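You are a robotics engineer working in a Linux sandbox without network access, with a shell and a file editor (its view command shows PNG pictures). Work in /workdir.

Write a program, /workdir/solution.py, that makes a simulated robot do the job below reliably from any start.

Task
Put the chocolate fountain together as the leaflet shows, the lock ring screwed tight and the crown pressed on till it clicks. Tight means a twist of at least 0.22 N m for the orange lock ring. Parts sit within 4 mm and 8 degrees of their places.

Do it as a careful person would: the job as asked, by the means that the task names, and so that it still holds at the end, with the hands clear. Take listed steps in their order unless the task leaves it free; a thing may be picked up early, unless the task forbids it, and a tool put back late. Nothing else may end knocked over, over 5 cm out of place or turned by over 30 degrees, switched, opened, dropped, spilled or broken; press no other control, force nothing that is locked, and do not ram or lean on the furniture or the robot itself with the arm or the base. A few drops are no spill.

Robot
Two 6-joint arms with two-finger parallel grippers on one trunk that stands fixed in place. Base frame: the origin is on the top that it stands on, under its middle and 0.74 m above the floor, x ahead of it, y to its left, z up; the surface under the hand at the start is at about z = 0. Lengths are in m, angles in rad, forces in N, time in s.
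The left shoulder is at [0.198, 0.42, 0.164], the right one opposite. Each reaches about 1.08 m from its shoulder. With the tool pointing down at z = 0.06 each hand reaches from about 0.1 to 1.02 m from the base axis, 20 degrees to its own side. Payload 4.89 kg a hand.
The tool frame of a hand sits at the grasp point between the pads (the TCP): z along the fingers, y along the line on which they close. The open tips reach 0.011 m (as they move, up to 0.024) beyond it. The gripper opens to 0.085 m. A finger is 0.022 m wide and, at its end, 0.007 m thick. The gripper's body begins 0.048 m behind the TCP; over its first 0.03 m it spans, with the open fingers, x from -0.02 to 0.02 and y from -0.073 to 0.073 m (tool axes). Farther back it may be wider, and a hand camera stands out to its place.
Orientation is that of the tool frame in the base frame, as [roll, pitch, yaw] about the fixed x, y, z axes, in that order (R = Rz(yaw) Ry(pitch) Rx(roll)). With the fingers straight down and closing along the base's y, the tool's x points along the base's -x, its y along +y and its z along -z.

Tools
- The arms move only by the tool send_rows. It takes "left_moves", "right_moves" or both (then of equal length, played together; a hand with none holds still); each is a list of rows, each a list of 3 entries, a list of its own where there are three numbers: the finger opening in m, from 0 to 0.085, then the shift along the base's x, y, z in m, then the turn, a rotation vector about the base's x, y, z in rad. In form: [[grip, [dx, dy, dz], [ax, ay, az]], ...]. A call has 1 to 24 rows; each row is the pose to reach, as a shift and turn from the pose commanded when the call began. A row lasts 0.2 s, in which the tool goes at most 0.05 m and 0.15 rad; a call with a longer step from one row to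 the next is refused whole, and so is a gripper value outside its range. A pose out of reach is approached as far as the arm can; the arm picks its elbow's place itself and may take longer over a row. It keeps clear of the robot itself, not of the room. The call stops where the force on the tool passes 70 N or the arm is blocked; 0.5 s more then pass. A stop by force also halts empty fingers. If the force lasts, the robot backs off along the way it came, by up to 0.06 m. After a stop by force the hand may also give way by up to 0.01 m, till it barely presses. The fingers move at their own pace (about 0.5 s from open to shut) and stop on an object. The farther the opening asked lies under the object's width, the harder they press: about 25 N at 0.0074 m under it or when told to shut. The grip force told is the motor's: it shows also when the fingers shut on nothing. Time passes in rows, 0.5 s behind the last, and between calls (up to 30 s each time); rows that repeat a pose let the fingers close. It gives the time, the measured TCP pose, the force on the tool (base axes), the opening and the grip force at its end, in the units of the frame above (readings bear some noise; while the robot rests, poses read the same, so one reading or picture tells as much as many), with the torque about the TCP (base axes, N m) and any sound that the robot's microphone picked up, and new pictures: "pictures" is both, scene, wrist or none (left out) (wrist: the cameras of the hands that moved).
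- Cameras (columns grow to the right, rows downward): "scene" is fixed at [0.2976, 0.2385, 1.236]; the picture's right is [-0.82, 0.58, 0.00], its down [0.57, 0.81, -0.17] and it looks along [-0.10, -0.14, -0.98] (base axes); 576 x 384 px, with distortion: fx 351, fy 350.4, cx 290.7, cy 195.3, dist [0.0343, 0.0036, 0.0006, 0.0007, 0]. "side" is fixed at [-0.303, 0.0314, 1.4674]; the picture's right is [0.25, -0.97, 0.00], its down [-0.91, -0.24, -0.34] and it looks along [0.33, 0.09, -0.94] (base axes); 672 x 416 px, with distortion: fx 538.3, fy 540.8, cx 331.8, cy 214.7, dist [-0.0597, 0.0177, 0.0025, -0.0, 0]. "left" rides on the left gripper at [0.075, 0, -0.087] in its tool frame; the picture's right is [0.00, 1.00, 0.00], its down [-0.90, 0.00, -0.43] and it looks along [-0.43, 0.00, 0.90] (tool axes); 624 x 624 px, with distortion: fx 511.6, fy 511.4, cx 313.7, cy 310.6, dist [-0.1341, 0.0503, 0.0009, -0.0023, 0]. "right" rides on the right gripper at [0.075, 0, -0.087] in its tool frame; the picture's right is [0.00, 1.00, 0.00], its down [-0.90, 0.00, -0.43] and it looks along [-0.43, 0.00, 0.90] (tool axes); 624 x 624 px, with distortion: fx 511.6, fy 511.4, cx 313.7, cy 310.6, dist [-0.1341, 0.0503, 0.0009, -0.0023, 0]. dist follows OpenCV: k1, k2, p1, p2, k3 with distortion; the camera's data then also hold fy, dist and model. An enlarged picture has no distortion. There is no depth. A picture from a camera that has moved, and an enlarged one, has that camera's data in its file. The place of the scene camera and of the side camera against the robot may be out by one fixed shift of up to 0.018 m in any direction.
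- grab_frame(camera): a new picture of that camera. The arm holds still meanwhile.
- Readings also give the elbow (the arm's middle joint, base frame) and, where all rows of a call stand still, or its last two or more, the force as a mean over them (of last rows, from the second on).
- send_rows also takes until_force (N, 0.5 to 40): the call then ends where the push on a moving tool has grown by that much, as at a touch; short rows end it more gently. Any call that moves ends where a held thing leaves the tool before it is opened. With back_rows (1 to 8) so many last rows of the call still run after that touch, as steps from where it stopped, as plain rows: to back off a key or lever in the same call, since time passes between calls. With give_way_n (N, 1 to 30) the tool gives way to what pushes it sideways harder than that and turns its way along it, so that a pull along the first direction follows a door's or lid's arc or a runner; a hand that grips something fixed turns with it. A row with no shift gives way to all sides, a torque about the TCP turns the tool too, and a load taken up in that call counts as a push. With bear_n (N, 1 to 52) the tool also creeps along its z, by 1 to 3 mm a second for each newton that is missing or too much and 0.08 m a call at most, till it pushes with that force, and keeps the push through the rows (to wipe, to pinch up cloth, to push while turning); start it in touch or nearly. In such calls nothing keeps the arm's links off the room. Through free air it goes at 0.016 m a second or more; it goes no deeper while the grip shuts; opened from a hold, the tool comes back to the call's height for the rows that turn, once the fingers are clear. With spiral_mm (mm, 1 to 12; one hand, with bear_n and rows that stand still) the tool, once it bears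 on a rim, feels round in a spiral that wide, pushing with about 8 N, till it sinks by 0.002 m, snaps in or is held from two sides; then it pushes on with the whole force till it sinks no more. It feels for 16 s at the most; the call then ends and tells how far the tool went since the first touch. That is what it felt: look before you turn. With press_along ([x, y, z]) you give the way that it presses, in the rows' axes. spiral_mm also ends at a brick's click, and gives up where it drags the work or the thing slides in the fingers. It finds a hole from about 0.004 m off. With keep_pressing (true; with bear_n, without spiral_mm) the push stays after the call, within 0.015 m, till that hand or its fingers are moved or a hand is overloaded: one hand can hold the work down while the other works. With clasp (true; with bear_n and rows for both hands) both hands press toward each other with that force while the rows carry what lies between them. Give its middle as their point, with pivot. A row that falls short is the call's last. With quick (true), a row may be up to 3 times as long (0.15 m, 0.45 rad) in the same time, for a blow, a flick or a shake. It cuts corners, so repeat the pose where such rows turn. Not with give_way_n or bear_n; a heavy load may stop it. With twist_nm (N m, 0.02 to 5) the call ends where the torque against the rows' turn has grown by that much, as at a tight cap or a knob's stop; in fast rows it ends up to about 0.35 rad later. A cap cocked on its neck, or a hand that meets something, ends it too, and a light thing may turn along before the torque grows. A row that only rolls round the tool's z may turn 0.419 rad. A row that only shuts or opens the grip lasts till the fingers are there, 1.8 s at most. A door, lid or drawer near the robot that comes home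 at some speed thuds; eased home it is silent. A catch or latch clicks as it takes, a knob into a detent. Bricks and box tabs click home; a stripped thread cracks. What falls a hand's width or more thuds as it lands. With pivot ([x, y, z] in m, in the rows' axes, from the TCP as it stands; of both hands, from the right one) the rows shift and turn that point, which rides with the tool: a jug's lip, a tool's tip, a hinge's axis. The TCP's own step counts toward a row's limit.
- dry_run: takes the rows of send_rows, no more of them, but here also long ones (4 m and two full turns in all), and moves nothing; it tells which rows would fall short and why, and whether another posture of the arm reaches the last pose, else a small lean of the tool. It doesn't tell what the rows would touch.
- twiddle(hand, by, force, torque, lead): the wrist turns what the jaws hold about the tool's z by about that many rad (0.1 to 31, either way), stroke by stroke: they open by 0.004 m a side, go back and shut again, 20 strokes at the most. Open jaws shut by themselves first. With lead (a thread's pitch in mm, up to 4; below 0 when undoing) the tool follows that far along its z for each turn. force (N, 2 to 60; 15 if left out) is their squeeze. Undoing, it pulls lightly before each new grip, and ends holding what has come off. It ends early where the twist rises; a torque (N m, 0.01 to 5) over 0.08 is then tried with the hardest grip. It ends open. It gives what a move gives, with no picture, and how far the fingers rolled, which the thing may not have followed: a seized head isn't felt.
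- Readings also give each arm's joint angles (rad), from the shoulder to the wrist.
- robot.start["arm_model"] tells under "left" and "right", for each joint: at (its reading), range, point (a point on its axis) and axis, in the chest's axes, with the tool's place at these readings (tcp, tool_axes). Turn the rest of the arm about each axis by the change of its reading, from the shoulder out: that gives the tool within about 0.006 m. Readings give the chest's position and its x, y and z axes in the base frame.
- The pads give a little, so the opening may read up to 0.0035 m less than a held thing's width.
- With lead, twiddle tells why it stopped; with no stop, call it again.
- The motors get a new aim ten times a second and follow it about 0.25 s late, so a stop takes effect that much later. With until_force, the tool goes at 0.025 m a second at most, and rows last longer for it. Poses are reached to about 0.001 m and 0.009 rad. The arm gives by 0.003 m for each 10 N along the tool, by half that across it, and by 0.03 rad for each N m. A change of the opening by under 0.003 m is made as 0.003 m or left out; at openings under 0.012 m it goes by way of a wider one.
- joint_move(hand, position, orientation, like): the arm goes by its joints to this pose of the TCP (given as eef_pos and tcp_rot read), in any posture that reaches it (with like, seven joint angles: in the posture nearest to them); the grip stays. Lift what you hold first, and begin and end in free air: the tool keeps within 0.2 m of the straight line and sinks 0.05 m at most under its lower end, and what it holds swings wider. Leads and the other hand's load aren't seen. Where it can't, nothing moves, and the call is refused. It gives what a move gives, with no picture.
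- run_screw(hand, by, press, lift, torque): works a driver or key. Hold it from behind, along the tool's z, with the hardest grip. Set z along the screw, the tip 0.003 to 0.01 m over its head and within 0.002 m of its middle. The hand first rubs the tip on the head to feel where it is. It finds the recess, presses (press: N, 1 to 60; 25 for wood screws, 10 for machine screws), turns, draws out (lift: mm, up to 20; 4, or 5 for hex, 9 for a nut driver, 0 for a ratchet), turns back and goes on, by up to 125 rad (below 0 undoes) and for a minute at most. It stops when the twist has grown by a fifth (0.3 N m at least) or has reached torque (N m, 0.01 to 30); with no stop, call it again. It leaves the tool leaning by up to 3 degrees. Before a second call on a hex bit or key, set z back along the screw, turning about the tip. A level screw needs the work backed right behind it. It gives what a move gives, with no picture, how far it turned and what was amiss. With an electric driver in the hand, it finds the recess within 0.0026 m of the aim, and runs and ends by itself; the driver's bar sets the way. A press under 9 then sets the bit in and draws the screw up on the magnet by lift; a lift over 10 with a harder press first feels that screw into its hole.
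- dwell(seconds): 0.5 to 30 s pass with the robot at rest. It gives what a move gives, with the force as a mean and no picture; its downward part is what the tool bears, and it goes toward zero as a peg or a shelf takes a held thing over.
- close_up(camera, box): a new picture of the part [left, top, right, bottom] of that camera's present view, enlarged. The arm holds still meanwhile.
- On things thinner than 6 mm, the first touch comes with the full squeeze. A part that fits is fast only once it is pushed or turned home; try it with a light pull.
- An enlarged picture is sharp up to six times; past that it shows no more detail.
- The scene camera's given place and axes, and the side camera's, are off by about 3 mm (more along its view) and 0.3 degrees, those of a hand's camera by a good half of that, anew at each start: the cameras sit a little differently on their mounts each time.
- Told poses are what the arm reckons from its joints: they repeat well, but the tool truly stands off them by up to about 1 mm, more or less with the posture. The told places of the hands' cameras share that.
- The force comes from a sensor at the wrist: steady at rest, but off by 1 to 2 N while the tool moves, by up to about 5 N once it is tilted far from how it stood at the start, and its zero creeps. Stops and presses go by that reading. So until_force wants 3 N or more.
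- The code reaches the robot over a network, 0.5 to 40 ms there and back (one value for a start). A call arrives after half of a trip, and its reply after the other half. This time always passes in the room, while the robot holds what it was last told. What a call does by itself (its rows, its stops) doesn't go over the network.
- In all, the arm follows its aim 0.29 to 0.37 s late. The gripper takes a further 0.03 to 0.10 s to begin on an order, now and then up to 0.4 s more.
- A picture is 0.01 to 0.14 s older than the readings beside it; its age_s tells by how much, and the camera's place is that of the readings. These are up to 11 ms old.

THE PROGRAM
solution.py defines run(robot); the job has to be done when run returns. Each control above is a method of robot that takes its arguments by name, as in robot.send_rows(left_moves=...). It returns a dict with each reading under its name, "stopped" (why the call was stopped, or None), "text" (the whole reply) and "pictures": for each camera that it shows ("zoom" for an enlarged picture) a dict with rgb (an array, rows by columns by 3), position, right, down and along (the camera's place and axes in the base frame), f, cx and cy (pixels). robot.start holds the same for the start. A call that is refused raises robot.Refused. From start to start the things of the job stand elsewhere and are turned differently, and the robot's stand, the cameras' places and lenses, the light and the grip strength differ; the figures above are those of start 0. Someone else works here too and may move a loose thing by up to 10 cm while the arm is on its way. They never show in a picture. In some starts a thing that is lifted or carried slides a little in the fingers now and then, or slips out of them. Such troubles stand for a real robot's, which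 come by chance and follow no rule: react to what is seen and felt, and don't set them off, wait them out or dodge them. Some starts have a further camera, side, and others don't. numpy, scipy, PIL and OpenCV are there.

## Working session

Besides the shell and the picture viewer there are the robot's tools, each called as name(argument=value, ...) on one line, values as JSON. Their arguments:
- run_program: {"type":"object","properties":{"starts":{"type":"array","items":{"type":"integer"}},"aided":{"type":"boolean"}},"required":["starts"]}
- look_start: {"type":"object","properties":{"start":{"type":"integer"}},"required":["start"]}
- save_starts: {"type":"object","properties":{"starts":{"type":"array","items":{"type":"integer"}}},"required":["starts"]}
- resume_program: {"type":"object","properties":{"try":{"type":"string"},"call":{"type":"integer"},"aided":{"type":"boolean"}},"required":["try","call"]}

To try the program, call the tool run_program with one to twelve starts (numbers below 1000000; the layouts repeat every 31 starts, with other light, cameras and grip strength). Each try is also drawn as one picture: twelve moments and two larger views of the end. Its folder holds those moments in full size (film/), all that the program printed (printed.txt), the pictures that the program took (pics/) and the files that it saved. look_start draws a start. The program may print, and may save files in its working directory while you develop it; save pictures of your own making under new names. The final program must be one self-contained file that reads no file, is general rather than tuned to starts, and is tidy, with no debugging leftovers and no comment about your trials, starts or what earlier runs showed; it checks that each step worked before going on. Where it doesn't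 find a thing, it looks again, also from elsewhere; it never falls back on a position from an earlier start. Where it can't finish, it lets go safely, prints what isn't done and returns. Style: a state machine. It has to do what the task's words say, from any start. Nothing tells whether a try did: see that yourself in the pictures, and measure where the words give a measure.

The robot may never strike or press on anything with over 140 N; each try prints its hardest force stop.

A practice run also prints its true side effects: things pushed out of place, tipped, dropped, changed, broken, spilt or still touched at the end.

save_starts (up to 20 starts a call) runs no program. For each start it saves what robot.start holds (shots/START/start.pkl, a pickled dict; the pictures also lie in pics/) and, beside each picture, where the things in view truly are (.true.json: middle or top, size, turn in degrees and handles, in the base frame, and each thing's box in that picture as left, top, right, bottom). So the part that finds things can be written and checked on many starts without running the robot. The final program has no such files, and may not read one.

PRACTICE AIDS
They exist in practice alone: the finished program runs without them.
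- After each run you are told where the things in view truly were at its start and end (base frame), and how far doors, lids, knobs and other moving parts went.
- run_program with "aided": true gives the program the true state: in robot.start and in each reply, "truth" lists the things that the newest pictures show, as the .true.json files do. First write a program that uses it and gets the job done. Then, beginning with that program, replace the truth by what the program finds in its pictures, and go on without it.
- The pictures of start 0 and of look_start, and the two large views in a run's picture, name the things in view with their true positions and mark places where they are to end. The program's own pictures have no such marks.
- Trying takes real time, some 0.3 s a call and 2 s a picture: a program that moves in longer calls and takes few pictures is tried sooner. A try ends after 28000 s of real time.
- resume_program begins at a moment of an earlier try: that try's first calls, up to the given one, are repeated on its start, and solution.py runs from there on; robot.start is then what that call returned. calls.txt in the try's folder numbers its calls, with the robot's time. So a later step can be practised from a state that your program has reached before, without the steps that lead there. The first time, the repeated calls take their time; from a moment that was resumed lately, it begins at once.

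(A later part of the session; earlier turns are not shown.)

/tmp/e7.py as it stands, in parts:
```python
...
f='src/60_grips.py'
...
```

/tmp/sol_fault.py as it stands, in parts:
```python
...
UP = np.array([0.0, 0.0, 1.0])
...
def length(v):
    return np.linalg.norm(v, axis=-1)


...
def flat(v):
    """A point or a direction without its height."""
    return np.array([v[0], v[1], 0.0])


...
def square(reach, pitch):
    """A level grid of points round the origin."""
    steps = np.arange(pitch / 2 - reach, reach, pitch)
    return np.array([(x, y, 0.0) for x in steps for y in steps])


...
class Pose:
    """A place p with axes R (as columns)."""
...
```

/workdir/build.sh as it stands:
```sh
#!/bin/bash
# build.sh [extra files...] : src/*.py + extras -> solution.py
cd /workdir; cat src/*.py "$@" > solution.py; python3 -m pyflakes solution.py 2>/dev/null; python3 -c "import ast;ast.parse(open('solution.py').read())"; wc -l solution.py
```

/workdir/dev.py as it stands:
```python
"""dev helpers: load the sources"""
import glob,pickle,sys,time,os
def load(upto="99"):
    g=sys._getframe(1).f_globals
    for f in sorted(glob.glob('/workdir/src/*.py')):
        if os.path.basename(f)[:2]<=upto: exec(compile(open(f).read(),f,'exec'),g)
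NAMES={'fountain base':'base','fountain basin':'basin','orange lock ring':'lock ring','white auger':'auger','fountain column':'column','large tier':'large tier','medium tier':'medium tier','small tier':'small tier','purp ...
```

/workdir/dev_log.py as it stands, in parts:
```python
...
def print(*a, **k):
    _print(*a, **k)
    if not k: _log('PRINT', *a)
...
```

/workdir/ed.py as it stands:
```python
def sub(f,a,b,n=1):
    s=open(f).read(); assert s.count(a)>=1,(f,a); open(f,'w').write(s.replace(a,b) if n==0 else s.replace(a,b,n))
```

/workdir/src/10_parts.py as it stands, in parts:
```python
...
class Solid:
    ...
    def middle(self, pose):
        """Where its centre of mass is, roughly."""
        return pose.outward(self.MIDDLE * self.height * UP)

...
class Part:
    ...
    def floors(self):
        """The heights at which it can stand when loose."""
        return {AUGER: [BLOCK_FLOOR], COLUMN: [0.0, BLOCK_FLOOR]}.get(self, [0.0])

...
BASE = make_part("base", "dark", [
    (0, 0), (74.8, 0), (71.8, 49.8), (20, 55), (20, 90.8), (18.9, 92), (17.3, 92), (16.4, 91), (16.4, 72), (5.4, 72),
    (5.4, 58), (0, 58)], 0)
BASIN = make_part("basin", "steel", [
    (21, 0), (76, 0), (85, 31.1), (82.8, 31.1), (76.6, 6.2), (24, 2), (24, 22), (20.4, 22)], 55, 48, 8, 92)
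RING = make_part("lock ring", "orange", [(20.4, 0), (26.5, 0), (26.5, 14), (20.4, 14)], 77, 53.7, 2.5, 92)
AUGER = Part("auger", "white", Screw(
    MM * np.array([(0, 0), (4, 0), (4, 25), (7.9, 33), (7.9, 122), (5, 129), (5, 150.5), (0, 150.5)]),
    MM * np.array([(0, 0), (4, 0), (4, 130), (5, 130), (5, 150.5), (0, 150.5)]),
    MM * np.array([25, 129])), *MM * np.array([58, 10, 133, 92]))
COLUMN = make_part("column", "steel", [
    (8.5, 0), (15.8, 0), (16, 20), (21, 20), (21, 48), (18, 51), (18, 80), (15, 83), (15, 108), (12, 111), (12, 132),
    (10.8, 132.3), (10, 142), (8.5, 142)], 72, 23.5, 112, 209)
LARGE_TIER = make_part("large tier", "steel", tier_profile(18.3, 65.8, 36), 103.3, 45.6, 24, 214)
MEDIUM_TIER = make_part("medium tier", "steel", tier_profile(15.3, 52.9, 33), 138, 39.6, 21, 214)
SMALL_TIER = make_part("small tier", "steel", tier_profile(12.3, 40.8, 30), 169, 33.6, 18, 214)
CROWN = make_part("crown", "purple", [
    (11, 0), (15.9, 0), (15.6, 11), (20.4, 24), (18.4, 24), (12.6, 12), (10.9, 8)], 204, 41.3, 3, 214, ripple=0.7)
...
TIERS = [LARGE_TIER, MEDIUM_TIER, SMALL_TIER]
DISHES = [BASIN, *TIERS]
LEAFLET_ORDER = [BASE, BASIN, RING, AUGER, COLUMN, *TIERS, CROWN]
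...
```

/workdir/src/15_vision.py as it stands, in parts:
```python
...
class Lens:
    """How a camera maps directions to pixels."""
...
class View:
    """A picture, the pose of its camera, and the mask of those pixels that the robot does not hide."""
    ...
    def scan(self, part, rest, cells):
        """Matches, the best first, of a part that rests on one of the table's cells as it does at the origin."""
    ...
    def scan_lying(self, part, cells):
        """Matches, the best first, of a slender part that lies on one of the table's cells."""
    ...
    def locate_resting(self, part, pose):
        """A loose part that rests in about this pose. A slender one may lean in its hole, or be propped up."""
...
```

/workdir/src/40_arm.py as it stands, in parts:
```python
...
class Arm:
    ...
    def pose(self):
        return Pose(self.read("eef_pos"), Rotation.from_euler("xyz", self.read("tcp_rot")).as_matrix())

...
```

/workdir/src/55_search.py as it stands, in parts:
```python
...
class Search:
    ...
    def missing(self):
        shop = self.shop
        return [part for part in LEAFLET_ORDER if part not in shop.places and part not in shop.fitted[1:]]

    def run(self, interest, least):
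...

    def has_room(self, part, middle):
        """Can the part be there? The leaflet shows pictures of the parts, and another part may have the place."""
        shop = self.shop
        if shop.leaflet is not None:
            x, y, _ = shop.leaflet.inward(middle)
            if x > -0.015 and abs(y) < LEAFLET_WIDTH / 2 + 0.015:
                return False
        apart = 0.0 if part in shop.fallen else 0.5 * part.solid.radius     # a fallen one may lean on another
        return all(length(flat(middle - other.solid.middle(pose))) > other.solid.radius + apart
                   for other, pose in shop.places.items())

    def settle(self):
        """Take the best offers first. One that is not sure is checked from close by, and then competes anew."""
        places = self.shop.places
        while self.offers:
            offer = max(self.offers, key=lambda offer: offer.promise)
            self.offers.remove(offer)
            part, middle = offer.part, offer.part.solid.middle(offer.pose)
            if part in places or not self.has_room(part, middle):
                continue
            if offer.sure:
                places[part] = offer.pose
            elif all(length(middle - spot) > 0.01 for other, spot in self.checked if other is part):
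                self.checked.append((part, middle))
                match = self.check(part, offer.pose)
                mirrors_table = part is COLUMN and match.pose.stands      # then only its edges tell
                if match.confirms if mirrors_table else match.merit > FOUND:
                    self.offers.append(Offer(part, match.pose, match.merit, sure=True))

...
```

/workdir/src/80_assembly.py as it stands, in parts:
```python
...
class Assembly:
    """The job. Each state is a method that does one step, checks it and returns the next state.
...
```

```bash
cd /workdir && cat runs/062_start24803/pics/124_right.json; echo; cat > t_24803.py <<'E'
from dev import load
load("15")
import json
P='runs/062_start24803/pics/'
def view(n):
    j=json.load(open(P+n+'.json')); j['rgb']=cv2.imread(P+n+'.png')[...,::-1].copy()
    cam=Pose(np.array(j['position']),np.column_stack([j['right'],j['down'],j['along']]))
    clear=np.ones(j['rgb'].shape[:2],bool); clear[:3]=clear[-3:]=False; clear[:,:3]=clear[:,-3:]=False
    return View(Lens(j),cam,j['rgb'],clear)
cells=square(0.1,0.01)+[0.47,-0.07,0]
print('crown radius',CROWN.solid.radius,'auger',AUGER.solid.radius)
for n in '112_right 119_right 121_right 124_right 126_right 131_right 440_right 444_left'.split():
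    v=view(n)
    c=v.locate_resting(CROWN,Pose(np.array([0.465,-0.069,0])))
    out=[]
    for r in v.scan_lying(AUGER,cells)[:2]:
        m=v.locate_resting(AUGER,r.pose); mid=AUGER.solid.middle(m.pose)
        out.append(f"e={m.edges:.2f} c={m.colour:.2f} merit={m.merit:.2f} mid={(mid*1000).round()} to old crown {1000*length(flat(mid-[0.465,-0.069,0])):.0f}")
    print(n,'crown',(c.pose.p*1000).round(),round(c.merit,2),out)
E
python t_24803.py
```

```text
{"position": [0.3466, -0.0386, 0.3048], "right": [0.5007, 0.8656, -0.0004], "down": [0.6748, -0.39, 0.6265], "along": [0.5422, -0.314, -0.7794], "f": 511.6, "cx": 313.7, "cy": 310.6, "fy": 511.4, "dist": [-0.1341, 0.0503, 0.0009, -0.0023, 0], "model": "radial", "age_s": 0.031}
crown radius 0.020399999999999998 auger 0.0079
112_right crown [448. -66.  -0.] 1.19 ['e=0.82 c=0.85 merit=1.25 mid=[471. -77.   8.] to old crown 10', 'e=0.62 c=0.85 merit=1.05 mid=[473. -62.   8.] to old crown 11']
119_right crown [451. -65.  -0.] 1.28 ['e=0.90 c=0.88 merit=1.34 mid=[473. -76.   8.] to old crown 11', 'e=0.62 c=0.88 merit=1.07 mid=[475. -62.   8.] to old crown 13']
121_right crown [450. -65.  -0.] 1.25 ['e=0.81 c=0.70 merit=1.16 mid=[473. -76.   8.] to old crown 10', 'e=0.60 c=0.70 merit=0.95 mid=[475. -61.   8.] to old crown 12']
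124_right crown [450. -65.  -0.] 1.44 ['e=0.44 c=0.45 merit=0.67 mid=[479. -25.   8.] to old crown 46', 'e=0.53 c=0.52 merit=0.79 mid=[ 469. -110.    8.] to old crown 41']
126_right crown [448. -66.  -0.] 1.08 ['e=0.85 c=0.75 merit=1.23 mid=[470. -77.   8.] to old crown 9', 'e=0.70 c=0.75 merit=1.07 mid=[471. -62.   8.] to old crown 10']
131_right crown [450. -64.  -0.] 1.05 ['e=0.82 c=0.88 merit=1.26 mid=[472. -76.   8.] to old crown 10', 'e=0.72 c=0.91 merit=1.18 mid=[473. -59.  15.] to old crown 13']
440_right crown [449. -66.  -0.] 1.36 ['e=0.70 c=0.82 merit=1.11 mid=[471. -78.   8.] to old crown 11', 'e=0.58 c=0.80 merit=0.98 mid=[473. -62.   8.] to old crown 11']
444_left crown [449. -67.  -0.] 1.16 ['e=0.72 c=0.88 merit=1.16 mid=[471. -77.   8.] to old crown 11', 'e=0.55 c=0.92 merit=1.01 mid=[473. -64.  14.] to old crown 10']
```

```bash
cd /workdir && cat src/10_parts.py; cat src/60_grips.py
```

```text
# --------------------------------------------------------------------------------------------------- the parts

class Solid:
    """A solid of revolution round z. Each profile is a closed, anticlockwise row of (radius, height) in m."""

    GRAIN = 0.2 * MM
    CREASE = np.cos(np.radians(24))
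    MIDDLE = 0.45

    def __init__(self, profiles, ripple=0.0):
        """The ripple tells how far the real shape strays from a round one."""
        self.profiles, self.ripple = profiles, ripple
        self.corners = np.vstack(profiles)
        self.runs = np.vstack([np.roll(profile, -1, axis=0) - profile for profile in profiles])
        self.normals = unit(self.runs[:, ::-1] * [1, -1])
        runs_before = np.vstack([profile - np.roll(profile, 1, axis=0) for profile in profiles])
        self.normals_before = unit(runs_before[:, ::-1] * [1, -1])
        self.radius, self.height = self.corners.max(axis=0)
        self.raster = np.zeros((int(self.height / self.GRAIN) + 4, int(self.radius / self.GRAIN) + 4), np.uint8)
        for profile in profiles:
            cv2.fillPoly(self.raster, [np.round(profile / self.GRAIN + [0, 1]).astype(np.int32)], 1)

    @property
    def slender(self):
        return self.height > 2 * self.radius

    def widest(self, low, high):
        """Its greatest radius between two heights."""
        rows = self.raster[max(int(low / self.GRAIN), 0):int(high / self.GRAIN) + 2]
        return np.flatnonzero(rows.any(axis=0)).max() * self.GRAIN

    @cached_property
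    def steps(self):
        """Radii and heights of a few cylinders, standing on its foot, that cover it."""
        levels = np.array([0, 0.25, 0.45, 0.6, 1]) * self.height
        return list({self.widest(low, self.height): high for low, high in zip(levels, levels[1:])}.items())

    def middle(self, pose):
        """Where its centre of mass is, roughly."""
        return pose.outward(self.MIDDLE * self.height * UP)

    def _middle_height(self, dip):
        return ((self.corners - [0, self.MIDDLE * self.height]) @ [np.cos(dip), np.sin(dip)]).max()

    @cached_property
    def dip(self):
        """How steeply its axis runs down toward its top when it lies on its side."""
        return min(np.radians(np.arange(-15, 15, 0.1)), key=self._middle_height)

    def tipped(self, heading, dip):
        """Its pose on the table with its middle over the origin, and its axis dipping toward the heading."""
        axis = np.cos(dip) * heading - np.sin(dip) * UP
        return Pose.along(self._middle_height(dip) * UP - self.MIDDLE * self.height * axis, axis)

    def lying(self, heading):
        return self.tipped(heading, self.dip)

    @property
    def upside_down(self):
        return Pose(self.height * UP, turn([0, np.pi, 0]))

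    def blocks(self, eye, points):
        """Does the solid lie between the eye and each of the points? All are in the solid's own axes."""
        middle = self.height / 2 * UP
        ball = np.hypot(self.radius, self.height / 2)
        rays = unit(eye - points)
        nearest = dot(middle - points, rays)
        first = np.maximum(nearest - ball, 0.0)
        steps = np.minimum(first[:, None] + np.arange(0, 2 * ball, 0.8 * MM), length(eye - points)[:, None])
        x, y, z = (points[:, [i]] + steps * rays[:, [i]] for i in range(3))
        rows = np.clip(z / self.GRAIN + 1.5, 0, self.raster.shape[0] - 1).astype(int)
        columns = np.minimum(np.hypot(x, y) / self.GRAIN + 0.5, self.raster.shape[1] - 1).astype(int)
        return self.raster[rows, columns].any(axis=1)

    def _round_samples(self, eye, spots, count):
        """Points round the circles through (radius, height) spots: the spots' indices and the outward ways."""
        counts = (count * np.sqrt(spots[:, 0] / 0.02)).astype(int) // 2 * 2
        facing = turn(np.arctan2(eye[1], eye[0]) * UP)
        return np.repeat(np.arange(len(spots)), counts), np.vstack([circle(n) for n in counts]) @ facing.T

    @staticmethod
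    def _in_space(pairs, outward):
        return pairs[:, :1] * outward + pairs[:, 1:] * UP

    def outline(self, eye, count):
        """Points and tangents of the edges that show from the eye, about count of them round a 20 mm circle."""
        index, outward = self._round_samples(eye, self.corners, count)
        points = self._in_space(self.corners[index], outward)
        after, before = (self._in_space(normals[index], outward) for normals in (self.normals, self.normals_before))
        lit = [dot(normal, eye - points) > 0 for normal in (after, before)]
        shows = (lit[0] != lit[1]) | (lit[0] & (dot(after, before) < self.CREASE))
        creases = points[shows], np.cross(UP, outward[shows]), unit(after + before)[shows]

        counts = np.round(length(self.runs) * count / 0.126).astype(int) * (np.abs(self.normals[:, 0]) > 0.3)
        index = np.repeat(np.arange(len(counts)), counts)
        share = np.concatenate([(np.arange(n) + 0.5) / max(n, 1) for n in counts])
        spots = self.corners[index] + share[:, None] * self.runs[index]
        slope = self.normals[index, 1] / self.normals[index, 0]
        cosine = (spots[:, 0] - slope * (eye[2] - spots[:, 1])) / (length(eye[:2]) + 1e-9)
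        grazed = np.tile(np.flatnonzero(np.abs(cosine) < 0.97), 2)
        angle = np.arctan2(eye[1], eye[0]) + np.arccos(cosine[grazed]) * np.repeat([1, -1], len(grazed) // 2)
        outward = np.stack([np.cos(angle), np.sin(angle), 0 * angle], axis=1)
        limbs = [self._in_space(pairs, outward)
                 for pairs in (spots[grazed], unit(self.runs)[index[grazed]], self.normals[index[grazed]])]

        points, tangents, normals = (np.vstack(both) for both in zip(creases, limbs))
        free = ~self.blocks(eye, points + 0.5 * MM * normals)
        return points[free], tangents[free]

    def surface(self, eye):
        """Points on the faces that show from the eye."""
        counts = np.round(length(self.runs) / (5 * MM) + 0.15).astype(int)
        face = np.repeat(np.arange(len(counts)), counts)
        share = np.concatenate([(np.arange(n) + 0.5) / max(n, 1) for n in counts])
        spots = self.corners[face] + share[:, None] * self.runs[face]
        index, outward = self._round_samples(eye, spots, 14)
        points, normals = (self._in_space(pairs[index], outward) for pairs in (spots, self.normals[face]))
        facing = dot(normals, unit(eye - points)) > 0.35
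        return points[facing][~self.blocks(eye, (points + 0.5 * MM * normals)[facing])]


class Screw(Solid):
    """A core with thin flights round it. Seen along the axis, they fill its outline; from the side, the core shows."""

    def __init__(self, envelope, core, flights):
        """The flights run between two heights."""
        super().__init__([envelope])
        self.core, self.flights = Solid([core]), flights

    def outline(self, eye, count):
        """Where the flights make the outline ragged, it is given fewer points."""
        pieces = []
        for (points, tangents), filled in ((super().outline(eye, count), True), (self.core.outline(eye, count), False)):
            steepness = np.abs(unit(eye - points)[:, 2])
            ragged = (steepness < 0.75) & (np.searchsorted(self.flights, points[:, 2]) == 1)
            shows = ((steepness > 0.5) == filled) & (~ragged | (np.arange(len(points)) % 3 == 0))
            pieces.append((points[shows], tangents[shows]))
        return tuple(np.vstack(both) for both in zip(*pieces))

    def surface(self, eye):
        return self.core.surface(eye)


@dataclass(eq=False)
class Part:
    """A part of the fountain. Heights are counted from its own foot, except for seat."""
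    name: str
    colour: str
    solid: Solid
    seat: float                 # the height of its foot above the table once it is fitted
    grip_width: float = 0.0
    grip_low: float = 0.0       # the fingertips go down to here
    mouth: float = 0.0          # the height of its foot above the table when it first meets the fountain

    @property
    def floors(self):
        """The heights at which it can stand when loose."""
        return {AUGER: [BLOCK_FLOOR], COLUMN: [0.0, BLOCK_FLOOR]}.get(self, [0.0])

    @property
    def tumbles(self):
        """The poses at the origin in which a short part can come to rest after a fall, other than upright."""
        poses = [self.solid.lying(heading) for heading in circle(16)]
        return {RING: poses[:8], CROWN: poses}.get(self, []) + [self.solid.upside_down] * (self in TIERS + [CROWN])


def make_part(name, colour, profile, *sizes, ripple=0.0):
    """A part from figures in mm."""
    return Part(name, colour, Solid([np.array(profile, float) * MM], ripple * MM), *(size * MM for size in sizes))


def tier_profile(bore, skirt, top):
    """A collar with a domed skirt round it."""
    collar, dome = bore + 4.7, top - 14
    curve = [(collar + (skirt - collar) * share, dome * (1 - share ** 2.7)) for share in np.linspace(1, 0, 9)]
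    lining = [(r - 1.5, z - 1.5) for r, z in curve[-2:0:-1]] + [(skirt - 2, 0)]
    return curve + [(collar, top - 0.6), (collar - 0.6, top), (bore, top), (bore, top - 16.5)] + lining


BASE = make_part("base", "dark", [
    (0, 0), (74.8, 0), (71.8, 49.8), (20, 55), (20, 90.8), (18.9, 92), (17.3, 92), (16.4, 91), (16.4, 72), (5.4, 72),
    (5.4, 58), (0, 58)], 0)
BASIN = make_part("basin", "steel", [
    (21, 0), (76, 0), (85, 31.1), (82.8, 31.1), (76.6, 6.2), (24, 2), (24, 22), (20.4, 22)], 55, 48, 8, 92)
RING = make_part("lock ring", "orange", [(20.4, 0), (26.5, 0), (26.5, 14), (20.4, 14)], 77, 53.7, 2.5, 92)
AUGER = Part("auger", "white", Screw(
    MM * np.array([(0, 0), (4, 0), (4, 25), (7.9, 33), (7.9, 122), (5, 129), (5, 150.5), (0, 150.5)]),
    MM * np.array([(0, 0), (4, 0), (4, 130), (5, 130), (5, 150.5), (0, 150.5)]),
    MM * np.array([25, 129])), *MM * np.array([58, 10, 133, 92]))
COLUMN = make_part("column", "steel", [
    (8.5, 0), (15.8, 0), (16, 20), (21, 20), (21, 48), (18, 51), (18, 80), (15, 83), (15, 108), (12, 111), (12, 132),
    (10.8, 132.3), (10, 142), (8.5, 142)], 72, 23.5, 112, 209)
LARGE_TIER = make_part("large tier", "steel", tier_profile(18.3, 65.8, 36), 103.3, 45.6, 24, 214)
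MEDIUM_TIER = make_part("medium tier", "steel", tier_profile(15.3, 52.9, 33), 138, 39.6, 21, 214)
SMALL_TIER = make_part("small tier", "steel", tier_profile(12.3, 40.8, 30), 169, 33.6, 18, 214)
CROWN = make_part("crown", "purple", [
    (11, 0), (15.9, 0), (15.6, 11), (20.4, 24), (18.4, 24), (12.6, 12), (10.9, 8)], 204, 41.3, 3, 214, ripple=0.7)

BLOCK_FLOOR = 6 * MM        # the floor of the drying block's holes
TIERS = [LARGE_TIER, MEDIUM_TIER, SMALL_TIER]
DISHES = [BASIN, *TIERS]
LEAFLET_ORDER = [BASE, BASIN, RING, AUGER, COLUMN, *TIERS, CROWN]


def stacked(parts):
    """The fountain that parts make when they sit in their places."""
    solid = Solid([profile + [0, part.seat] for part in parts for profile in part.solid.profiles])
    return Part("fountain", parts[:2][-1].colour, solid, 0.0)


# ---------------------------------------------------------------------------------------------- choosing grips

HOVER = 0.085               # a part is measured from this far above its grip
GAPS = (0.012, 0.006)       # the open fingers leave this much room on each side of a part; less where it is tight
ELBOW_ROOM = 0.17           # a part nearer to another than this may be in the hand's way
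YAWS = np.arange(24) * np.pi / 12


@dataclass
class Grip:
    """A way to hold a part: the tool's pose in the part's own axes, free to be turned about the part's axis."""
    part: Part
    tool: Pose
    width: float
    cost: float = 0.0
    gap: float = GAPS[0]
    rest: Pose = ORIGIN         # how the part is put down

    @staticmethod
    def standing(part, tilt):
        """The pads' lower corner goes as low as it may. The part's axis crosses the tips' edge near that corner."""
        axes, side, tip = tool_axes(0.0, tilt), np.copysign(1.0, tilt), fingertip(part.grip_width)
        inset = min(PAD_HALF_WIDTH, 2.5 * MM / max(abs(np.sin(tilt)), 0.01))
        corner, crossing = (axes @ [side * (PAD_HALF_WIDTH - along), 0, tip] for along in (0, inset))
        grip = Grip(part, Pose(np.array([-crossing[0], 0, part.grip_low - corner[2]]), axes), part.grip_width)
        grip.cost = 2 * (tilt - (0.1 if part.solid.slender else -0.15)) ** 2 + 80 * grip.hold.shortfall()
        return grip

    @staticmethod
    def lying(part, tilt, middle):
        """The pads go down to just above the table, and touch the part round the height middle of its axis."""
        width = 2 * part.solid.widest(middle - PAD_HALF_WIDTH, middle + PAD_HALF_WIDTH)
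        axes, side = tool_axes(0.0, tilt), np.copysign(1.0, tilt)
        pad = (square(1, 0.05)[:, [0, 2, 1]] * [PAD_HALF_WIDTH, 0, 0.018] + (fingertip(width) - 0.018) * UP) @ axes.T
        depth = part.solid.lying(np.eye(3)[0]).outward(middle * UP)[2] - 2.5 * MM
        across = side * (depth - (side * pad[:, 0]).max())
        touching = pad[np.abs(pad[:, 0] + across) < MM]
        tool = Pose(np.array([across, 0, middle - touching[:, 2].mean()]), axes)
        return Grip(part, tool, width, cost=(abs(tilt) - 0.9) ** 2)

    @staticmethod
    def overturned(tilt):
        """The pads take an upside-down crown by its collar, to lay it on its side."""
        collar = Grip.standing(replace(CROWN, grip_width=0.0316, grip_low=0.0135), tilt)
        return Grip(CROWN, CROWN.solid.upside_down.relate(collar.tool), collar.width, (tilt + 0.9) ** 2).laying()

    @staticmethod
    def pinching(tier, side, lean):
        """The pads pinch the skirt of an upside-down tier. It is let go on its edge, leaning so as to fall upright."""
        skirt = np.insert(tier.solid.profiles[0][:9], 1, 0.0, axis=1)
        rim, width = skirt[0], 4 * MM
        tips = np.array([np.interp(0.018, length(skirt - rim), values) for values in skirt.T])
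        x, z, tilt = np.array([0.0, side, 0.0]), unit(tips - rim), turn([0.0, -lean, 0.0])
        tool = Pose(tips - fingertip(width) * z, np.column_stack([x, np.cross(z, x), z]))
        return Grip(tier, tool, width, cost=lean, rest=Pose(tilt @ rim * UP, tilt))

    def laying(self):
        """The same grip, for putting the part down on its side."""
        rests = [self.part.solid.lying(side * np.eye(3)[0]) for side in (-1, 1)]
        return replace(self, rest=min(rests, key=lambda rest: rest.carry(self.tool).axis[2]))

    @property
    def hold(self):
        return Hold(self.part, self.tool.inverse, self.rest)

    @property
    def opening(self):
        return min(self.width + 2 * self.gap, FULL_OPENING)

    @property
    def tolerance(self):
        """How far the opening of the shut fingers may be from the width."""
        return 0.0025 if self.hold.by_rim else min(0.004, 0.15 * self.width)

    def short_of(self, tool, gap):
        """A pose on the open fingers' way to the tool's pose: from above, or along the wall that they will pinch."""
        return tool.shifted(gap * (-tool.axis if self.hold.by_rim else UP))

    def tool_poses(self, place):
        """The tool poses of this grip on the part at a place. On a lying one the fingers close level, from above."""
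        if self.hold.by_rim or not place.lies:
            return [Pose(place.p, turn(yaw * place.axis) @ place.R).carry(self.tool) for yaw in YAWS]
        across = unit(np.cross(UP, place.axis))
        poses = [Pose(place.p, np.column_stack([np.cross(y, place.axis), y, place.axis])).carry(self.tool)
                 for y in (across, -across)]
        return [pose for pose in poses if pose.axis[2] < 0]


def grips_for(part, place):
    """The grips that lead on from a place: an overturned part is set on its side, all else is held upright."""
    if place.stands:
        return [Grip.standing(part, tilt) for tilt in np.radians([-42, -37, -28, -18, -9, 0, 9, 20, 30, 38])]
    if part in TIERS and place.lean > 2.0:
        return [Grip.pinching(part, side, lean) for side in (-1, 1) for lean in np.radians([54, 59, 64])]
    if not place.lies:
        return [Grip.overturned(tilt) for tilt in np.radians([-60, -55, 42, 47])]
    if not part.solid.slender:
        return [Grip.standing(part, tilt) for tilt in np.radians([-52, -45, 38, 45])]
    return [Grip.lying(part, tilt, middle) for tilt in np.radians([-80, -70, -60, -52, 38, 45, 52, 60])
            for middle in ([0.073] if part is COLUMN else [0.145, 0.105])]


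def grips_to_shift(part):
    """The grips with which a lying part is laid down elsewhere."""
    middles = part.solid.height * np.array([0.25, 0.5, 0.7] if part.solid.slender else [0.7])
    return [Grip.lying(part, tilt, middle).laying()
            for tilt in np.radians([-110, -90, -70, 70, 90, 110]) for middle in middles]


def straight_up(height):
    return np.outer([0, 0.5, 1], height * UP)


def shedding(tool, share=1.0):
    """The tool turned downward and drawn back, so that a tier that leans on its lower finger slides off."""
    ahead = share * unit(flat(tool.axis))
    return Pose(tool.p - 0.06 * ahead, turn(0.8 * np.cross(UP, ahead)) @ tool.R)


@dataclass
class Plan:
    """Which arm takes a part with which grip, and where it takes it."""
    arm: Arm
    grip: Grip
    tool: Pose                  # the tool's pose when it takes the part
    put: Pose                   # and when it puts it down
    spot: np.ndarray = None     # a place on the table, if the part can't go to the fountain in one move


class Chooser:
    """Finds the plan that brings a part to the fountain with the most room to spare."""

    def __init__(self, shop, part):
        self.shop, self.part = shop, part

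    @staticmethod
    def cramp(planner, poses, shifts):
        """For each tool pose a cost for the lack of room at these shifts from it; infinite if it won't do."""
        spare = np.min([planner.clearance_of([pose.shifted(shift) for pose in poses]) for shift in shifts], axis=0)
        return np.where(spare > 0, np.clip(1 - spare / 0.025, 0, 1) ** 2, np.inf)

    def clutter(self, opening, poses, place):
        """A cost for bringing the hand low over things that are none of the fountain's parts."""
        hand = hand_spheres(opening)
        centres = np.array([pose.outward(hand[:, :3]) for pose in poses])
        strange = ~self.shop.table.at(self.shop.table.bare, centres)
        for part, pose in {**self.shop.places, self.part: place}.items():
            foot, top = flat(pose.p), flat(pose.outward(part.solid.height * UP))
            strange &= segment_distance(centres * [1, 1, 0], foot[None], top[None])[..., 0] > part.solid.radius + 0.015
        return (strange * np.clip(0.11 - centres[..., 2] + hand[:, 3], 0, None)).sum(axis=1) * 8

    def lift(self, place):
        """The shifts that lift the part: out of a hole, off the fountain, or from under the basin or the mast."""
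        part, fountain = self.part, self.shop.places[BASE].p
        height = max(HOVER, part.mouth + 0.02 - place.p[2]) if self.shop.on_fountain(place) else HOVER
        first = 0.035 * (place.axis if place.stands else UP)
        if place.p[2] < 0.04 and not (place.stands and part.solid.slender):
            spine = place.outward(np.linspace(0, part.solid.height, 12)[:, None] * UP)
            outward = min((flat(point - fountain) for point in spine), key=length)
            first = first + unit(outward) * max(BASIN.solid.radius + part.solid.radius + 0.012 - length(outward), 0.0)
        away = flat(place.p) - [min(place.p[0], 0.05), 0, 0]
        aside = flat(first) + unit(away) * max(part.solid.radius + 0.055 - length(away), 0.0)
        return [first, 0.04 * UP + aside, height * UP + aside]

    def take_costs(self, arm, grip, place):
        """Tool poses that take the part from a place, and their costs."""
        poses = grip.tool_poses(place)
        handled = [self.part, BASE] if self.shop.on_fountain(place) else [self.part]
        empty, loaded = (self.shop.planner(arm, handled, hold, opening, other_parked=True)
                         for hold, opening in ((None, grip.opening), (grip.hold, grip.width)))
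        cramp = np.maximum(self.cramp(empty, poses, straight_up(HOVER)),
                           self.cramp(loaded, poses, self.lift(place)[1:]))
        if grip.hold.by_rim:
            cramp += self.cramp(empty, [grip.short_of(pose, 0.06) for pose in poses], straight_up(HOVER))
        return poses, cramp + self.clutter(grip.opening, poses, place)

    def put_costs(self, arm, hold, spot=None):
        """Tool poses that put the part on the fountain, or on a spot of the table, and their costs."""
        part = self.part
        foot = spot if spot is not None else self.shop.places[BASE].p + (part.seat + hold.shortfall()) * UP
        poses = [hold.tool_for(foot, yaw) for yaw in YAWS]
        rise = max(part.mouth + 0.02 - foot[2], HOVER) if spot is None else HOVER
        shop, handled = (self.shop.foreseen(part, done=True), [BASE]) if spot is None else (self.shop, [part])
        planner = shop.planner(arm, handled, hold, part.grip_width + 2 * GAPS[0], other_parked=True)
        costs = self.cramp(planner, poses, straight_up(rise))
        for share in (0.15, 0.5, 1.0) if hold.by_rim else ():       # then the hand lies low along the table
            shed = [shedding(pose, share) for pose in poses]
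            costs = np.maximum(costs, self.cramp(planner, shed, [0 * UP, share * rise * UP]))
            costs[self.clutter(2 * GAPS[0], shed, Pose(spot)) > 0.02] = np.inf
        return poses, costs

    def takings(self, place, grips=None):
        """(arm, grip, tool poses, costs) for each grip with which an arm can take the part from a place."""
        takings = []
        for arm in self.shop.arms:
            for wide in grips or grips_for(self.part, place):
                for grip in (wide, replace(wide, gap=GAPS[1], cost=wide.cost + 0.5)):
                    poses, costs = self.take_costs(arm, grip, place)
                    if np.isfinite(costs).any():
                        takings.append((arm, grip, poses, costs))
                        break
        return takings

    def options(self, takings, spot, from_here):
        """Plans for all ways on to the fountain or to a spot, the best first."""
        options = []
        for arm, grip, takes, take_costs in takings:
            puts, put_costs = self.put_costs(arm, grip.hold, spot)
            before, after = (np.nan_to_num(arm.kinematics.solve_poses(poses)) for poses in (takes, puts))
            costs = take_costs[:, None] + put_costs + 0.06 * np.abs(before[:, None] - after).sum(axis=2)
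            costs += 0.03 * np.abs(before - arm.joints).sum(axis=1)[:, None] + grip.cost + 0.2 * (not arm.calibrated)
            barred = self.shop.planner(arm, [self.part]).barred
            costs[barred(before[:, None], after) | from_here & barred(arm.joints, after)] = np.inf
            if spot is None:
                traps = self.shop.foreseen(self.part, done=True).planner(arm).barred(after, self.shop.berths[arm])
                costs[:, traps] = np.inf
            options += [(row.min(), Plan(arm, grip, take, puts[row.argmin()], spot))
                        for take, row in zip(takes, costs) if row.min() < np.inf]
        return [plan for _, plan in sorted(options, key=lambda option: option[0])]

    def plans(self, takings, spot=None, from_here=True):
        """Good plans for which the arm has a way from the part to the goal, and from where it is to the part."""
        options = self.options(takings, spot, from_here)
        for plan in options[:4] + options[4::max(len(options) // 8, 1)]:
            arm, grip = plan.arm, plan.grip
            rise = HOVER if spot is not None else self.part.mouth + 0.02 - plan.put.carry(grip.hold.pose).p[2]
            lift = self.lift(plan.tool.carry(grip.hold.pose))[-1]
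            over_part, lifted, over_goal = arm.kinematics.solve_poses(
                [plan.tool.raised(HOVER), plan.tool.shifted(lift), plan.put.raised(rise)])
            there = self.shop.planner(arm, opening=grip.opening, other_parked=True)
            onward = self.shop.planner(arm, [self.part], grip.hold, grip.width, other_parked=True)
            if onward.route(lifted, over_goal) is not None and (
                    not from_here or there.route(arm.joints, over_part) is not None):
                yield plan

    def free_spots(self, radius):
        """Bare places on the table with more than this radius of room, the most central first."""
        table = self.shop.table
        spots = table.points[::5, ::5][table.work_area[::5, ::5] > 0.5]
        spots = spots[table.at(table.bare, spots[:, None] + (radius + 0.015) * square(1, 0.4)).all(axis=1)]
        posts = self.shop.posts([self.part])
        room = (length(spots[:, None, :2] - posts[:, :2]) - posts[:, 2]).min(axis=1) - radius
        order = np.argsort(length(spots - [0.35, 0.05, 0]) - 2 * np.minimum(room, 0.08))
        return spots[order][room[order] > 0.025]

    def ready(self, place):
        """Can the part go to the fountain from a place as it rests there? All but the auger have to stand."""
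        return place.stands or self.part is AUGER

    def direct(self):
        """A plan that takes the part straight to the fountain, or None."""
        place = self.shop.places[self.part]
        for _ in self.shop.berthings() if self.ready(place) else ():
            for plan in self.plans(self.takings(place)):
                return plan
        return None

    def goes_on_from(self, place):
        """Can the part be brought to the fountain from a place, or at least be stood up if it lies there?"""
        return any(self.plans(self.takings(place), None if self.ready(place) else flat(place.p), from_here=False))

    def will_be_at_hand(self):
        """Will the part go straight to the fountain from where it is, once its turn has come?"""
        place, later = self.shop.places[self.part], Chooser(self.shop.foreseen(self.part), self.part)
        return self.ready(place) and any(later.goes_on_from(place) for _ in self.shop.berthings())

    def to_spot(self, grips, spots):
        """A plan that takes the part with one of the grips to a spot from where it can go on at its turn, or None."""
        later = Chooser(self.shop.foreseen(self.part), self.part)
        for _ in self.shop.berthings():
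            takings = self.takings(self.shop.places[self.part], grips)
            for spot in spots[:20] if takings else ():
                for plan in islice(self.plans(takings, spot), 1):
                    hold = plan.grip.hold
                    if later.goes_on_from(Pose(spot) if hold.by_rim else plan.put.carry(hold.pose)):
                        return plan
        return None

    def by_way_of_spot(self):
        """A plan that stands the part on a better spot, or else shifts it there as it lies; or None."""
        part, place = self.part, self.shop.places[self.part]
        grips = grips_for(part, place)
        sprawl = part.solid.radius + 0.03 * grips[0].hold.by_rim        # a tier slides as it topples
        plan = None if part is AUGER else self.to_spot(grips, self.free_spots(sprawl))
        if plan is None and place.lies and part not in DISHES:
            plan = self.to_spot(grips_to_shift(part), self.free_spots(max(part.solid.radius, part.solid.height / 2)))
        return plan

    def making_room(self):
        """A plan that takes one of the part's neighbours farther away, the nearest if it can; or None."""
        places = self.shop.places
        middle = flat(self.part.solid.middle(places[self.part]))
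        gaps = {part: length(flat(pose.p) - middle) - part.solid.radius for part, pose in places.items()}
        for part in sorted(gaps, key=gaps.get):
            if part not in (BASE, AUGER, self.part) and gaps[part] < ELBOW_ROOM:
                chooser = Chooser(self.shop, part)
                spots = chooser.free_spots(part.solid.radius)
                far = length(spots - middle) - part.solid.radius > ELBOW_ROOM + 0.02
                plan = chooser.to_spot(grips_for(part, places[part]), spots[far])
                if plan:
                    return plan
        return None


def next_plan(shop):
    """The plan for the part whose turn it is. Before the fountain grows, parts that it would cut off are moved."""
    for part in LEAFLET_ORDER[2:] if shop.fitted == [BASE] else ():
        chooser = Chooser(shop, part)
        if part in shop.places and not chooser.will_be_at_hand():
            plan = chooser.by_way_of_spot()
            if plan:
                return plan
    chooser = Chooser(shop, LEAFLET_ORDER[len(shop.fitted)])
    plan = chooser.direct() or chooser.by_way_of_spot() or chooser.making_room()
    if plan is None:
        del shop.places[chooser.part]
        shop.bumps.clear()
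        for arm in shop.arms:
            arm.shunned.clear()
        raise Setback("no arm can bring it to the fountain from where it was seen")
    return plan
```

```bash
cd /workdir && grep -n "def lies" -A4 src/00_head.py; grep -n "def stands" -A4 src/00_head.py; nproc; cat > t_false.py <<'E'
from dev import load
load("15")
import glob,pickle,sys,multiprocessing as mp
cv2.setNumThreads(1)
BY={p.name:p for p in LEAFLET_ORDER}
def job(f):
    out=[]
    for k,d in enumerate(pickle.load(open(f,'rb'))):
        if d['who']!='locate_resting' : continue
        other=BY[d['name']]; pose=Pose(*d['pose'])
        cam=Pose(*d['camera'])
        if not pose.stands or length(cam.p-pose.p)<0.2: continue
        rgb=cv2.imdecode(d['jpg'],1)
        v=View(Lens(dict(d['lens'],rgb=rgb)),cam,rgb,np.unpackbits(d['clear'])[:624*624].reshape(624,624).astype(bool))
        cells=square(other.solid.radius+0.03,0.01)+flat(pose.p)
        for part in (AUGER,COLUMN):
            if part is other: continue
            for r in v.scan_lying(part,cells)[:2]:
                m=v.locate_resting(part,r.pose)
                if length(flat(part.solid.middle(m.pose)-pose.p))<other.solid.radius:
                    out.append((round(m.merit,2),round(m.edges,2),part.name,other.name,f.split('/')[1],k))
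        for part in [BASIN,*TIERS,COLUMN]:
            if other.colour!='steel' :
                m=v.locate_resting(part,Pose(flat(pose.p)))
                out.append((round(m.merit,2),round(m.edges,2),part.name+' standing',other.name,f.split('/')[1],k))
    return out
if __name__=='__main__':
    fs=sorted(glob.glob('runs/061*/fits.pkl'))
    res=sum(mp.Pool(4).map(job,fs),[])
    res.sort(reverse=True); print(len(res))
    for r in res[:25]: print(r)
E
OMP_NUM_THREADS=1 timeout 560 python t_false.py
```

```text
95:    def lies(self):
96-        return 0.7 <= self.lean < 2.6
97-
98-    def angle_to(self, other):
99-        return length(rotvec_of(other.R @ self.R.T))
91:    def stands(self):
92-        return self.lean < 0.7
93-
94-    @property
95-    def lies(self):
2
401
(np.float64(0.59), np.float64(0.38), 'small tier standing', 'auger', '061_start6229', 0)
(np.float64(0.59), np.float64(0.37), 'medium tier standing', 'auger', '061_start12413', 23)
(np.float64(0.59), np.float64(0.32), 'small tier standing', 'auger', '061_start6213', 1)
(np.float64(0.58), np.float64(0.38), 'small tier standing', 'auger', '061_start12413', 23)
(np.float64(0.58), np.float64(0.34), 'small tier standing', 'auger', '061_start9329', 1)
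(np.float64(0.57), np.float64(0.35), 'small tier standing', 'auger', '061_start12413', 1)
(np.float64(0.56), np.float64(0.3), 'medium tier standing', 'auger', '061_start9329', 30)
(np.float64(0.55), np.float64(0.34), 'medium tier standing', 'auger', '061_start9310', 0)
(np.float64(0.54), np.float64(0.25), 'medium tier standing', 'auger', '061_start9310', 35)
(np.float64(0.53), np.float64(0.28), 'medium tier standing', 'auger', '061_start9329', 29)
(np.float64(0.52), np.float64(0.39), 'column standing', 'lock ring', '061_start9310', 8)
(np.float64(0.52), np.float64(0.24), 'medium tier standing', 'auger', '061_start12413', 1)
(np.float64(0.51), np.float64(0.26), 'medium tier standing', 'auger', '061_start6229', 27)
(np.float64(0.51), np.float64(0.24), 'medium tier standing', 'auger', '061_start9310', 34)
(np.float64(0.5), np.float64(0.5), 'basin standing', 'lock ring', '061_start9329', 6)
(np.float64(0.5), np.float64(0.41), 'large tier standing', 'base', '061_start12429', 2)
(np.float64(0.5), np.float64(0.37), 'small tier standing', 'auger', '061_start9329', 30)
(np.float64(0.5), np.float64(0.29), 'small tier standing', 'auger', '061_start6210', 31)
(np.float64(0.5), np.float64(0.29), 'medium tier standing', 'auger', '061_start12413', 22)
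(np.float64(0.5), np.float64(0.26), 'medium tier standing', 'auger', '061_start6229', 26)
(np.float64(0.49), np.float64(0.46), 'small tier standing', 'lock ring', '061_start9329', 6)
(np.float64(0.49), np.float64(0.38), 'column standing', 'lock ring', '061_start12413', 12)
(np.float64(0.49), np.float64(0.31), 'small tier standing', 'auger', '061_start12413', 22)
(np.float64(0.49), np.float64(0.3), 'small tier standing', 'auger', '061_start9310', 34)
(np.float64(0.49), np.float64(0.26), 'small tier standing', 'auger', '061_start21729', 29)
```

```bash
cd /workdir && python - <<'E'
from ed import sub
sub('src/55_search.py','''        """Can the part be there? The leaflet shows pictures of the parts, and another part may have the place."""
''','''        """Can the part be there? The leaflet shows pictures of the parts, and another part may have the place.

        A fallen part may lean on another or have knocked it away, so it yields only to those that look like it.
        """
''')
sub('src/55_search.py','''        apart = 0.0 if part in shop.fallen else 0.5 * part.solid.radius     # a fallen one may lean on another
        return all(length(flat(middle - other.solid.middle(pose))) > other.solid.radius + apart
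                   for other, pose in shop.places.items())
''','''        rivals, apart = LEAFLET_ORDER, 0.5 * part.solid.radius
        if part in shop.fallen:
            rivals, apart = [BASE] + DISHES * (part in DISHES), 0.0
        return all(length(flat(middle - other.solid.middle(pose))) > other.solid.radius + apart
                   for other, pose in shop.places.items() if other in rivals)
''')
E
cat > t_false2.py <<'E'
from dev import load
load("15")
import glob,pickle,sys,multiprocessing as mp
cv2.setNumThreads(1)
BY={p.name:p for p in LEAFLET_ORDER}
def job(f):
    out=[]
    for k,d in enumerate(pickle.load(open(f,'rb'))):
        if d['who']!='locate_resting' : continue
        other=BY[d['name']]; pose=Pose(*d['pose'])
        cam=Pose(*d['camera'])
        if not pose.stands or length(cam.p-pose.p)<0.2: continue
        rgb=cv2.imdecode(d['jpg'],1)
        v=View(Lens(dict(d['lens'],rgb=rgb)),cam,rgb,np.unpackbits(d['clear'])[:624*624].reshape(624,624).astype(bool))
        cells=square(other.solid.radius,0.01)+flat(pose.p)
        for part in [COLUMN,AUGER]+(TIERS if other is COLUMN else [])+[BASE]:
            if part is other: continue
            for r in v.scan(part,Pose(part.floors[0]*UP),cells)[:2]:
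                m=v.locate_resting(part,r.pose)
                if length(flat(part.solid.middle(m.pose)-pose.p))<other.solid.radius:
                    out.append((round(float(m.merit),2),round(float(m.edges),2),part.name,other.name,f.split('/')[1],k))
    return out
if __name__=='__main__':
    fs=sorted(glob.glob('runs/061*/fits.pkl'))
    res=sum(mp.Pool(2).map(job,fs),[])
    res.sort(reverse=True); print(len(res))
    for r in res[:12]: print(r)
    print(); 
    for r in sorted(res,key=lambda r:-r[1])[:12]: print(r)
E
OMP_NUM_THREADS=1 timeout 560 python t_false2.py; grep -n "" runs/062_start24803/calls.txt | sed -n 100,112p
```

```text
813
(0.96, 0.59, 'auger', 'small tier', '061_start9313', 67)
(0.9, 0.58, 'auger', 'small tier', '061_start6213', 64)
(0.89, 0.63, 'auger', 'small tier', '061_start6210', 59)
(0.87, 0.55, 'auger', 'small tier', '061_start15529', 72)
(0.86, 0.53, 'auger', 'small tier', '061_start12413', 57)
(0.86, 0.49, 'auger', 'column', '061_start12413', 28)
(0.84, 0.57, 'auger', 'small tier', '061_start9313', 67)
(0.83, 0.48, 'auger', 'small tier', '061_start6218', 60)
(0.82, 0.52, 'auger', 'small tier', '061_start9313', 60)
(0.81, 0.52, 'auger', 'small tier', '061_start9310', 79)
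(0.78, 0.59, 'auger', 'small tier', '061_start6229', 54)
(0.78, 0.54, 'auger', 'medium tier', '061_start9329', 47)

(0.64, 0.69, 'auger', 'small tier', '061_start6213', 64)
(0.89, 0.63, 'auger', 'small tier', '061_start6210', 59)
(0.7, 0.62, 'auger', 'large tier', '061_start9310', 63)
(0.35, 0.62, 'auger', 'large tier', '061_start6218', 48)
(0.11, 0.61, 'auger', 'small tier', '061_start12429', 64)
(0.96, 0.59, 'auger', 'small tier', '061_start9313', 67)
(0.78, 0.59, 'auger', 'small tier', '061_start6229', 54)
(0.73, 0.59, 'auger', 'small tier', '061_start9313', 63)
(0.73, 0.59, 'auger', 'small tier', '061_start9313', 62)
(0.58, 0.59, 'auger', 'small tier', '061_start9313', 63)
(0.58, 0.59, 'auger', 'small tier', '061_start9313', 62)
(0.43, 0.59, 'auger', 'basin', '061_start6213', 6)
100:100 305.3 s send_rows
101:101 309.7 s send_rows
102:102 310.5 s send_rows
103:103 315.0 s send_rows
104:104 315.8 s send_rows
105:105 320.8 s send_rows
106:106 321.6 s send_rows
107:107 325.8 s send_rows
108:108 326.6 s send_rows
109:109 330.8 s send_rows
110:110 331.6 s send_rows
111:111 334.1 s send_rows
112:112 334.9 s send_rows
```

```bash
cd /workdir && python - <<'E'
from ed import sub
f='src/55_search.py'
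sub(f,'''    def has_room(self, part, middle):''','''    def has_room(self, part, pose):''')
sub(f,'''        shop = self.shop
        if shop.leaflet is not None:
            x, y, _''','''        shop, middle = self.shop, part.solid.middle(pose)
        if shop.leaflet is not None:
            x, y, _''')
sub(f,'''        if part in shop.fallen:
            rivals, apart''','''        if part in shop.fallen and not (part.solid.slender and pose.stands):
            rivals, apart''')
sub(f,'''        return all(length(flat(middle - other.solid.middle(pose))) > other.solid.radius + apart
                   for other, pose in shop.places.items() if other in rivals)''','''        return all(length(flat(middle - other.solid.middle(place))) > other.solid.radius + apart
                   for other, place in shop.places.items() if other in rivals)''')
sub(f,'''not self.has_room(part, middle)''','''not self.has_room(part, offer.pose)''')
E
grep -n "has_room" src/*.py; sed -n '/def has_room/,/def settle/p' src/55_search.py; ./build.sh; awk 'length>120' solution.py
```

```text
src/55_search.py:67:    def has_room(self, part, pose):
src/55_search.py:90:            if part in places or not self.has_room(part, offer.pose):
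    def has_room(self, part, pose):
        """Can the part be there? The leaflet shows pictures of the parts, and another part may have the place.

        A fallen part may lean on another or have knocked it away, so it yields only to those that look like it.
        """
        shop, middle = self.shop, part.solid.middle(pose)
        if shop.leaflet is not None:
            x, y, _ = shop.leaflet.inward(middle)
            if x > -0.015 and abs(y) < LEAFLET_WIDTH / 2 + 0.015:
                return False
        rivals, apart = LEAFLET_ORDER, 0.5 * part.solid.radius
        if part in shop.fallen and not (part.solid.slender and pose.stands):
            rivals, apart = [BASE] + DISHES * (part in DISHES), 0.0
        return all(length(flat(middle - other.solid.middle(place))) > other.solid.radius + apart
                   for other, place in shop.places.items() if other in rivals)

    def settle(self):
2405 solution.py
```

run_program(starts=[24803])

```text
start 24803: the program ran to its end; ended at 583 s after 224 calls; force stops 0; side effects: none; picture: runs/063_start24803/film.png
truly, at the start (base frame, m): fountain base middle [0.314, -0.042, 0.046], turned -52.0 degrees; fountain basin middle [0.111, 0.209, 0.016], turned 57.0 degrees; white auger middle [0.439, -0.349, 0.082], turned -95.0 degrees; fountain column middle [0.11, -0.187, 0.071], turned 61.0 degrees; large tier middle [0.303, -0.285, 0.018], turned -170.0 degrees; medium tier middle [0.409, -0.497, 0.017], turned 110.0 degrees; small tier middle [0.224, -0.477, 0.015], turned -60.0 degrees; orange lock ring middle [0.415, 0.243, 0.007], turned -85.0 degrees; purple crown middle [0.465, -0.069, 0.012], turned 6.0 degrees; leaflet middle [0.665, -0.021, 0.133], turned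 -82.0 degrees; drying block middle [0.443, -0.314, 0.015], turned -95.0 degrees; milk pan middle [0.68, -0.61, 0.049], turned -90.0 degrees
truly, at the end (base frame, m): fountain base middle [0.314, -0.042, 0.046], turned -52.0 degrees; fountain basin middle [0.313, -0.042, 0.071], turned 57.0 degrees; white auger middle [0.314, -0.042, 0.134], turned -88.0 degrees; fountain column middle [0.314, -0.041, 0.143], turned 48.0 degrees; large tier middle [0.314, -0.041, 0.121], turned -140.0 degrees; medium tier middle [0.314, -0.041, 0.154], turned -155.0 degrees; small tier middle [0.314, -0.041, 0.184], turned 30.0 degrees; orange lock ring middle [0.314, -0.042, 0.084], turned -137.0 degrees; purple crown middle [0.314, -0.041, 0.216], turned 21.0 degrees
basin: fitted, -0.4 mm from its seat, leaning by 0.1 degrees
lock ring: screwed tight with 0.38 N m, -0.4 mm from its seat, leaning by 0.6 degrees
auger: fitted, +0.6 mm from its seat, leaning by 5.1 degrees
column: the right arm was stopped: stopped in row 8 (right hand): the held thing left the tool; the commanded pose is now the measured one
column: fitted, +0.4 mm from its seat, leaning by 0.2 degrees
large tier: fitted, +0.6 mm from its seat, leaning by 0.7 degrees
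medium tier: it is not where it was
medium tier: fitted, +0.1 mm from its seat, leaning by 0.6 degrees
small tier: fitted, +0.4 mm from its seat, leaning by 0.4 degrees
crown: clicked home, +0.4 mm from its seat, leaning by 0.2 degrees
The fountain is put together.
```

```bash
cd /workdir && ls dev_*.py; sed -n '/^class Workplace/,/def other/p' src/50_table.py | head -60; cat > dev_r64.py <<'E'


def _survey(self):
    shop = self.shop
    shop.fitted += [BASIN, RING]
    shop.places.update({BASE: Pose(np.array([0.314, -0.041, 0.0])), CROWN: Pose(np.array([0.465, -0.069, 0.0])),
        COLUMN: Pose(np.array([0.11, -0.187, 0.0])), LARGE_TIER: Pose(np.array([0.303, -0.285, 0.0])),
        MEDIUM_TIER: Pose(np.array([0.409, -0.497, 0.0])), SMALL_TIER: Pose(np.array([0.224, -0.477, 0.0]))})
    shop.fallen.add(AUGER)
    self.part = AUGER
    Assembly.survey = _plain_survey
    return self.survey
_plain_survey = Assembly.survey
Assembly.survey = _survey
E
./build.sh dev_log.py dev_r64.py
```

```text
dev_drop.py
dev_fault.py
dev_flag.py
dev_log.py
dev_noise.py
dev_probe.py
dev_probe2.py
dev_survey.py
dev_views.py
class Workplace:
    """Both arms and what is known of the things round them."""

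    # Joint angles that keep an arm out of the way: turned outward, or else drawn up high.
    BERTHS = np.array([[np.radians(heading), -0.15, elbow, elbow - 0.15, np.pi / 2, 0.0]
                       for elbow, headings in ((1.55, (-50, -35, -70)), (1.0, (-20, -90, -5, 15, 35, 50)))
                       for heading in headings])

    def __init__(self, robot):
        self.robot = robot
        self.arms = [Arm(robot, "left"), Arm(robot, "right")]
        self.table = TableMap()
        self.leaflet = None
        self.places = {}            # the poses of the loose parts and of the base
        self.fallen = set()         # parts that have slipped out of the fingers, or may have tumbled unseen
        self.bumps = []             # thin posts where the fingers have met something
        self.fitted = [BASE]
        self.berths = {}
        reached = np.vstack([self.spheres_of(arm, arm.joints)[0] for arm in self.arms])[:, :2]
        self.bounds = np.array([[-1.0, min(reached[:, 1].min() - 0.12, -0.72)],
                                np.maximum(reached.max(axis=0) + 0.06, [0.72, 0.65])])

    def other(self, arm):
2509 solution.py
```

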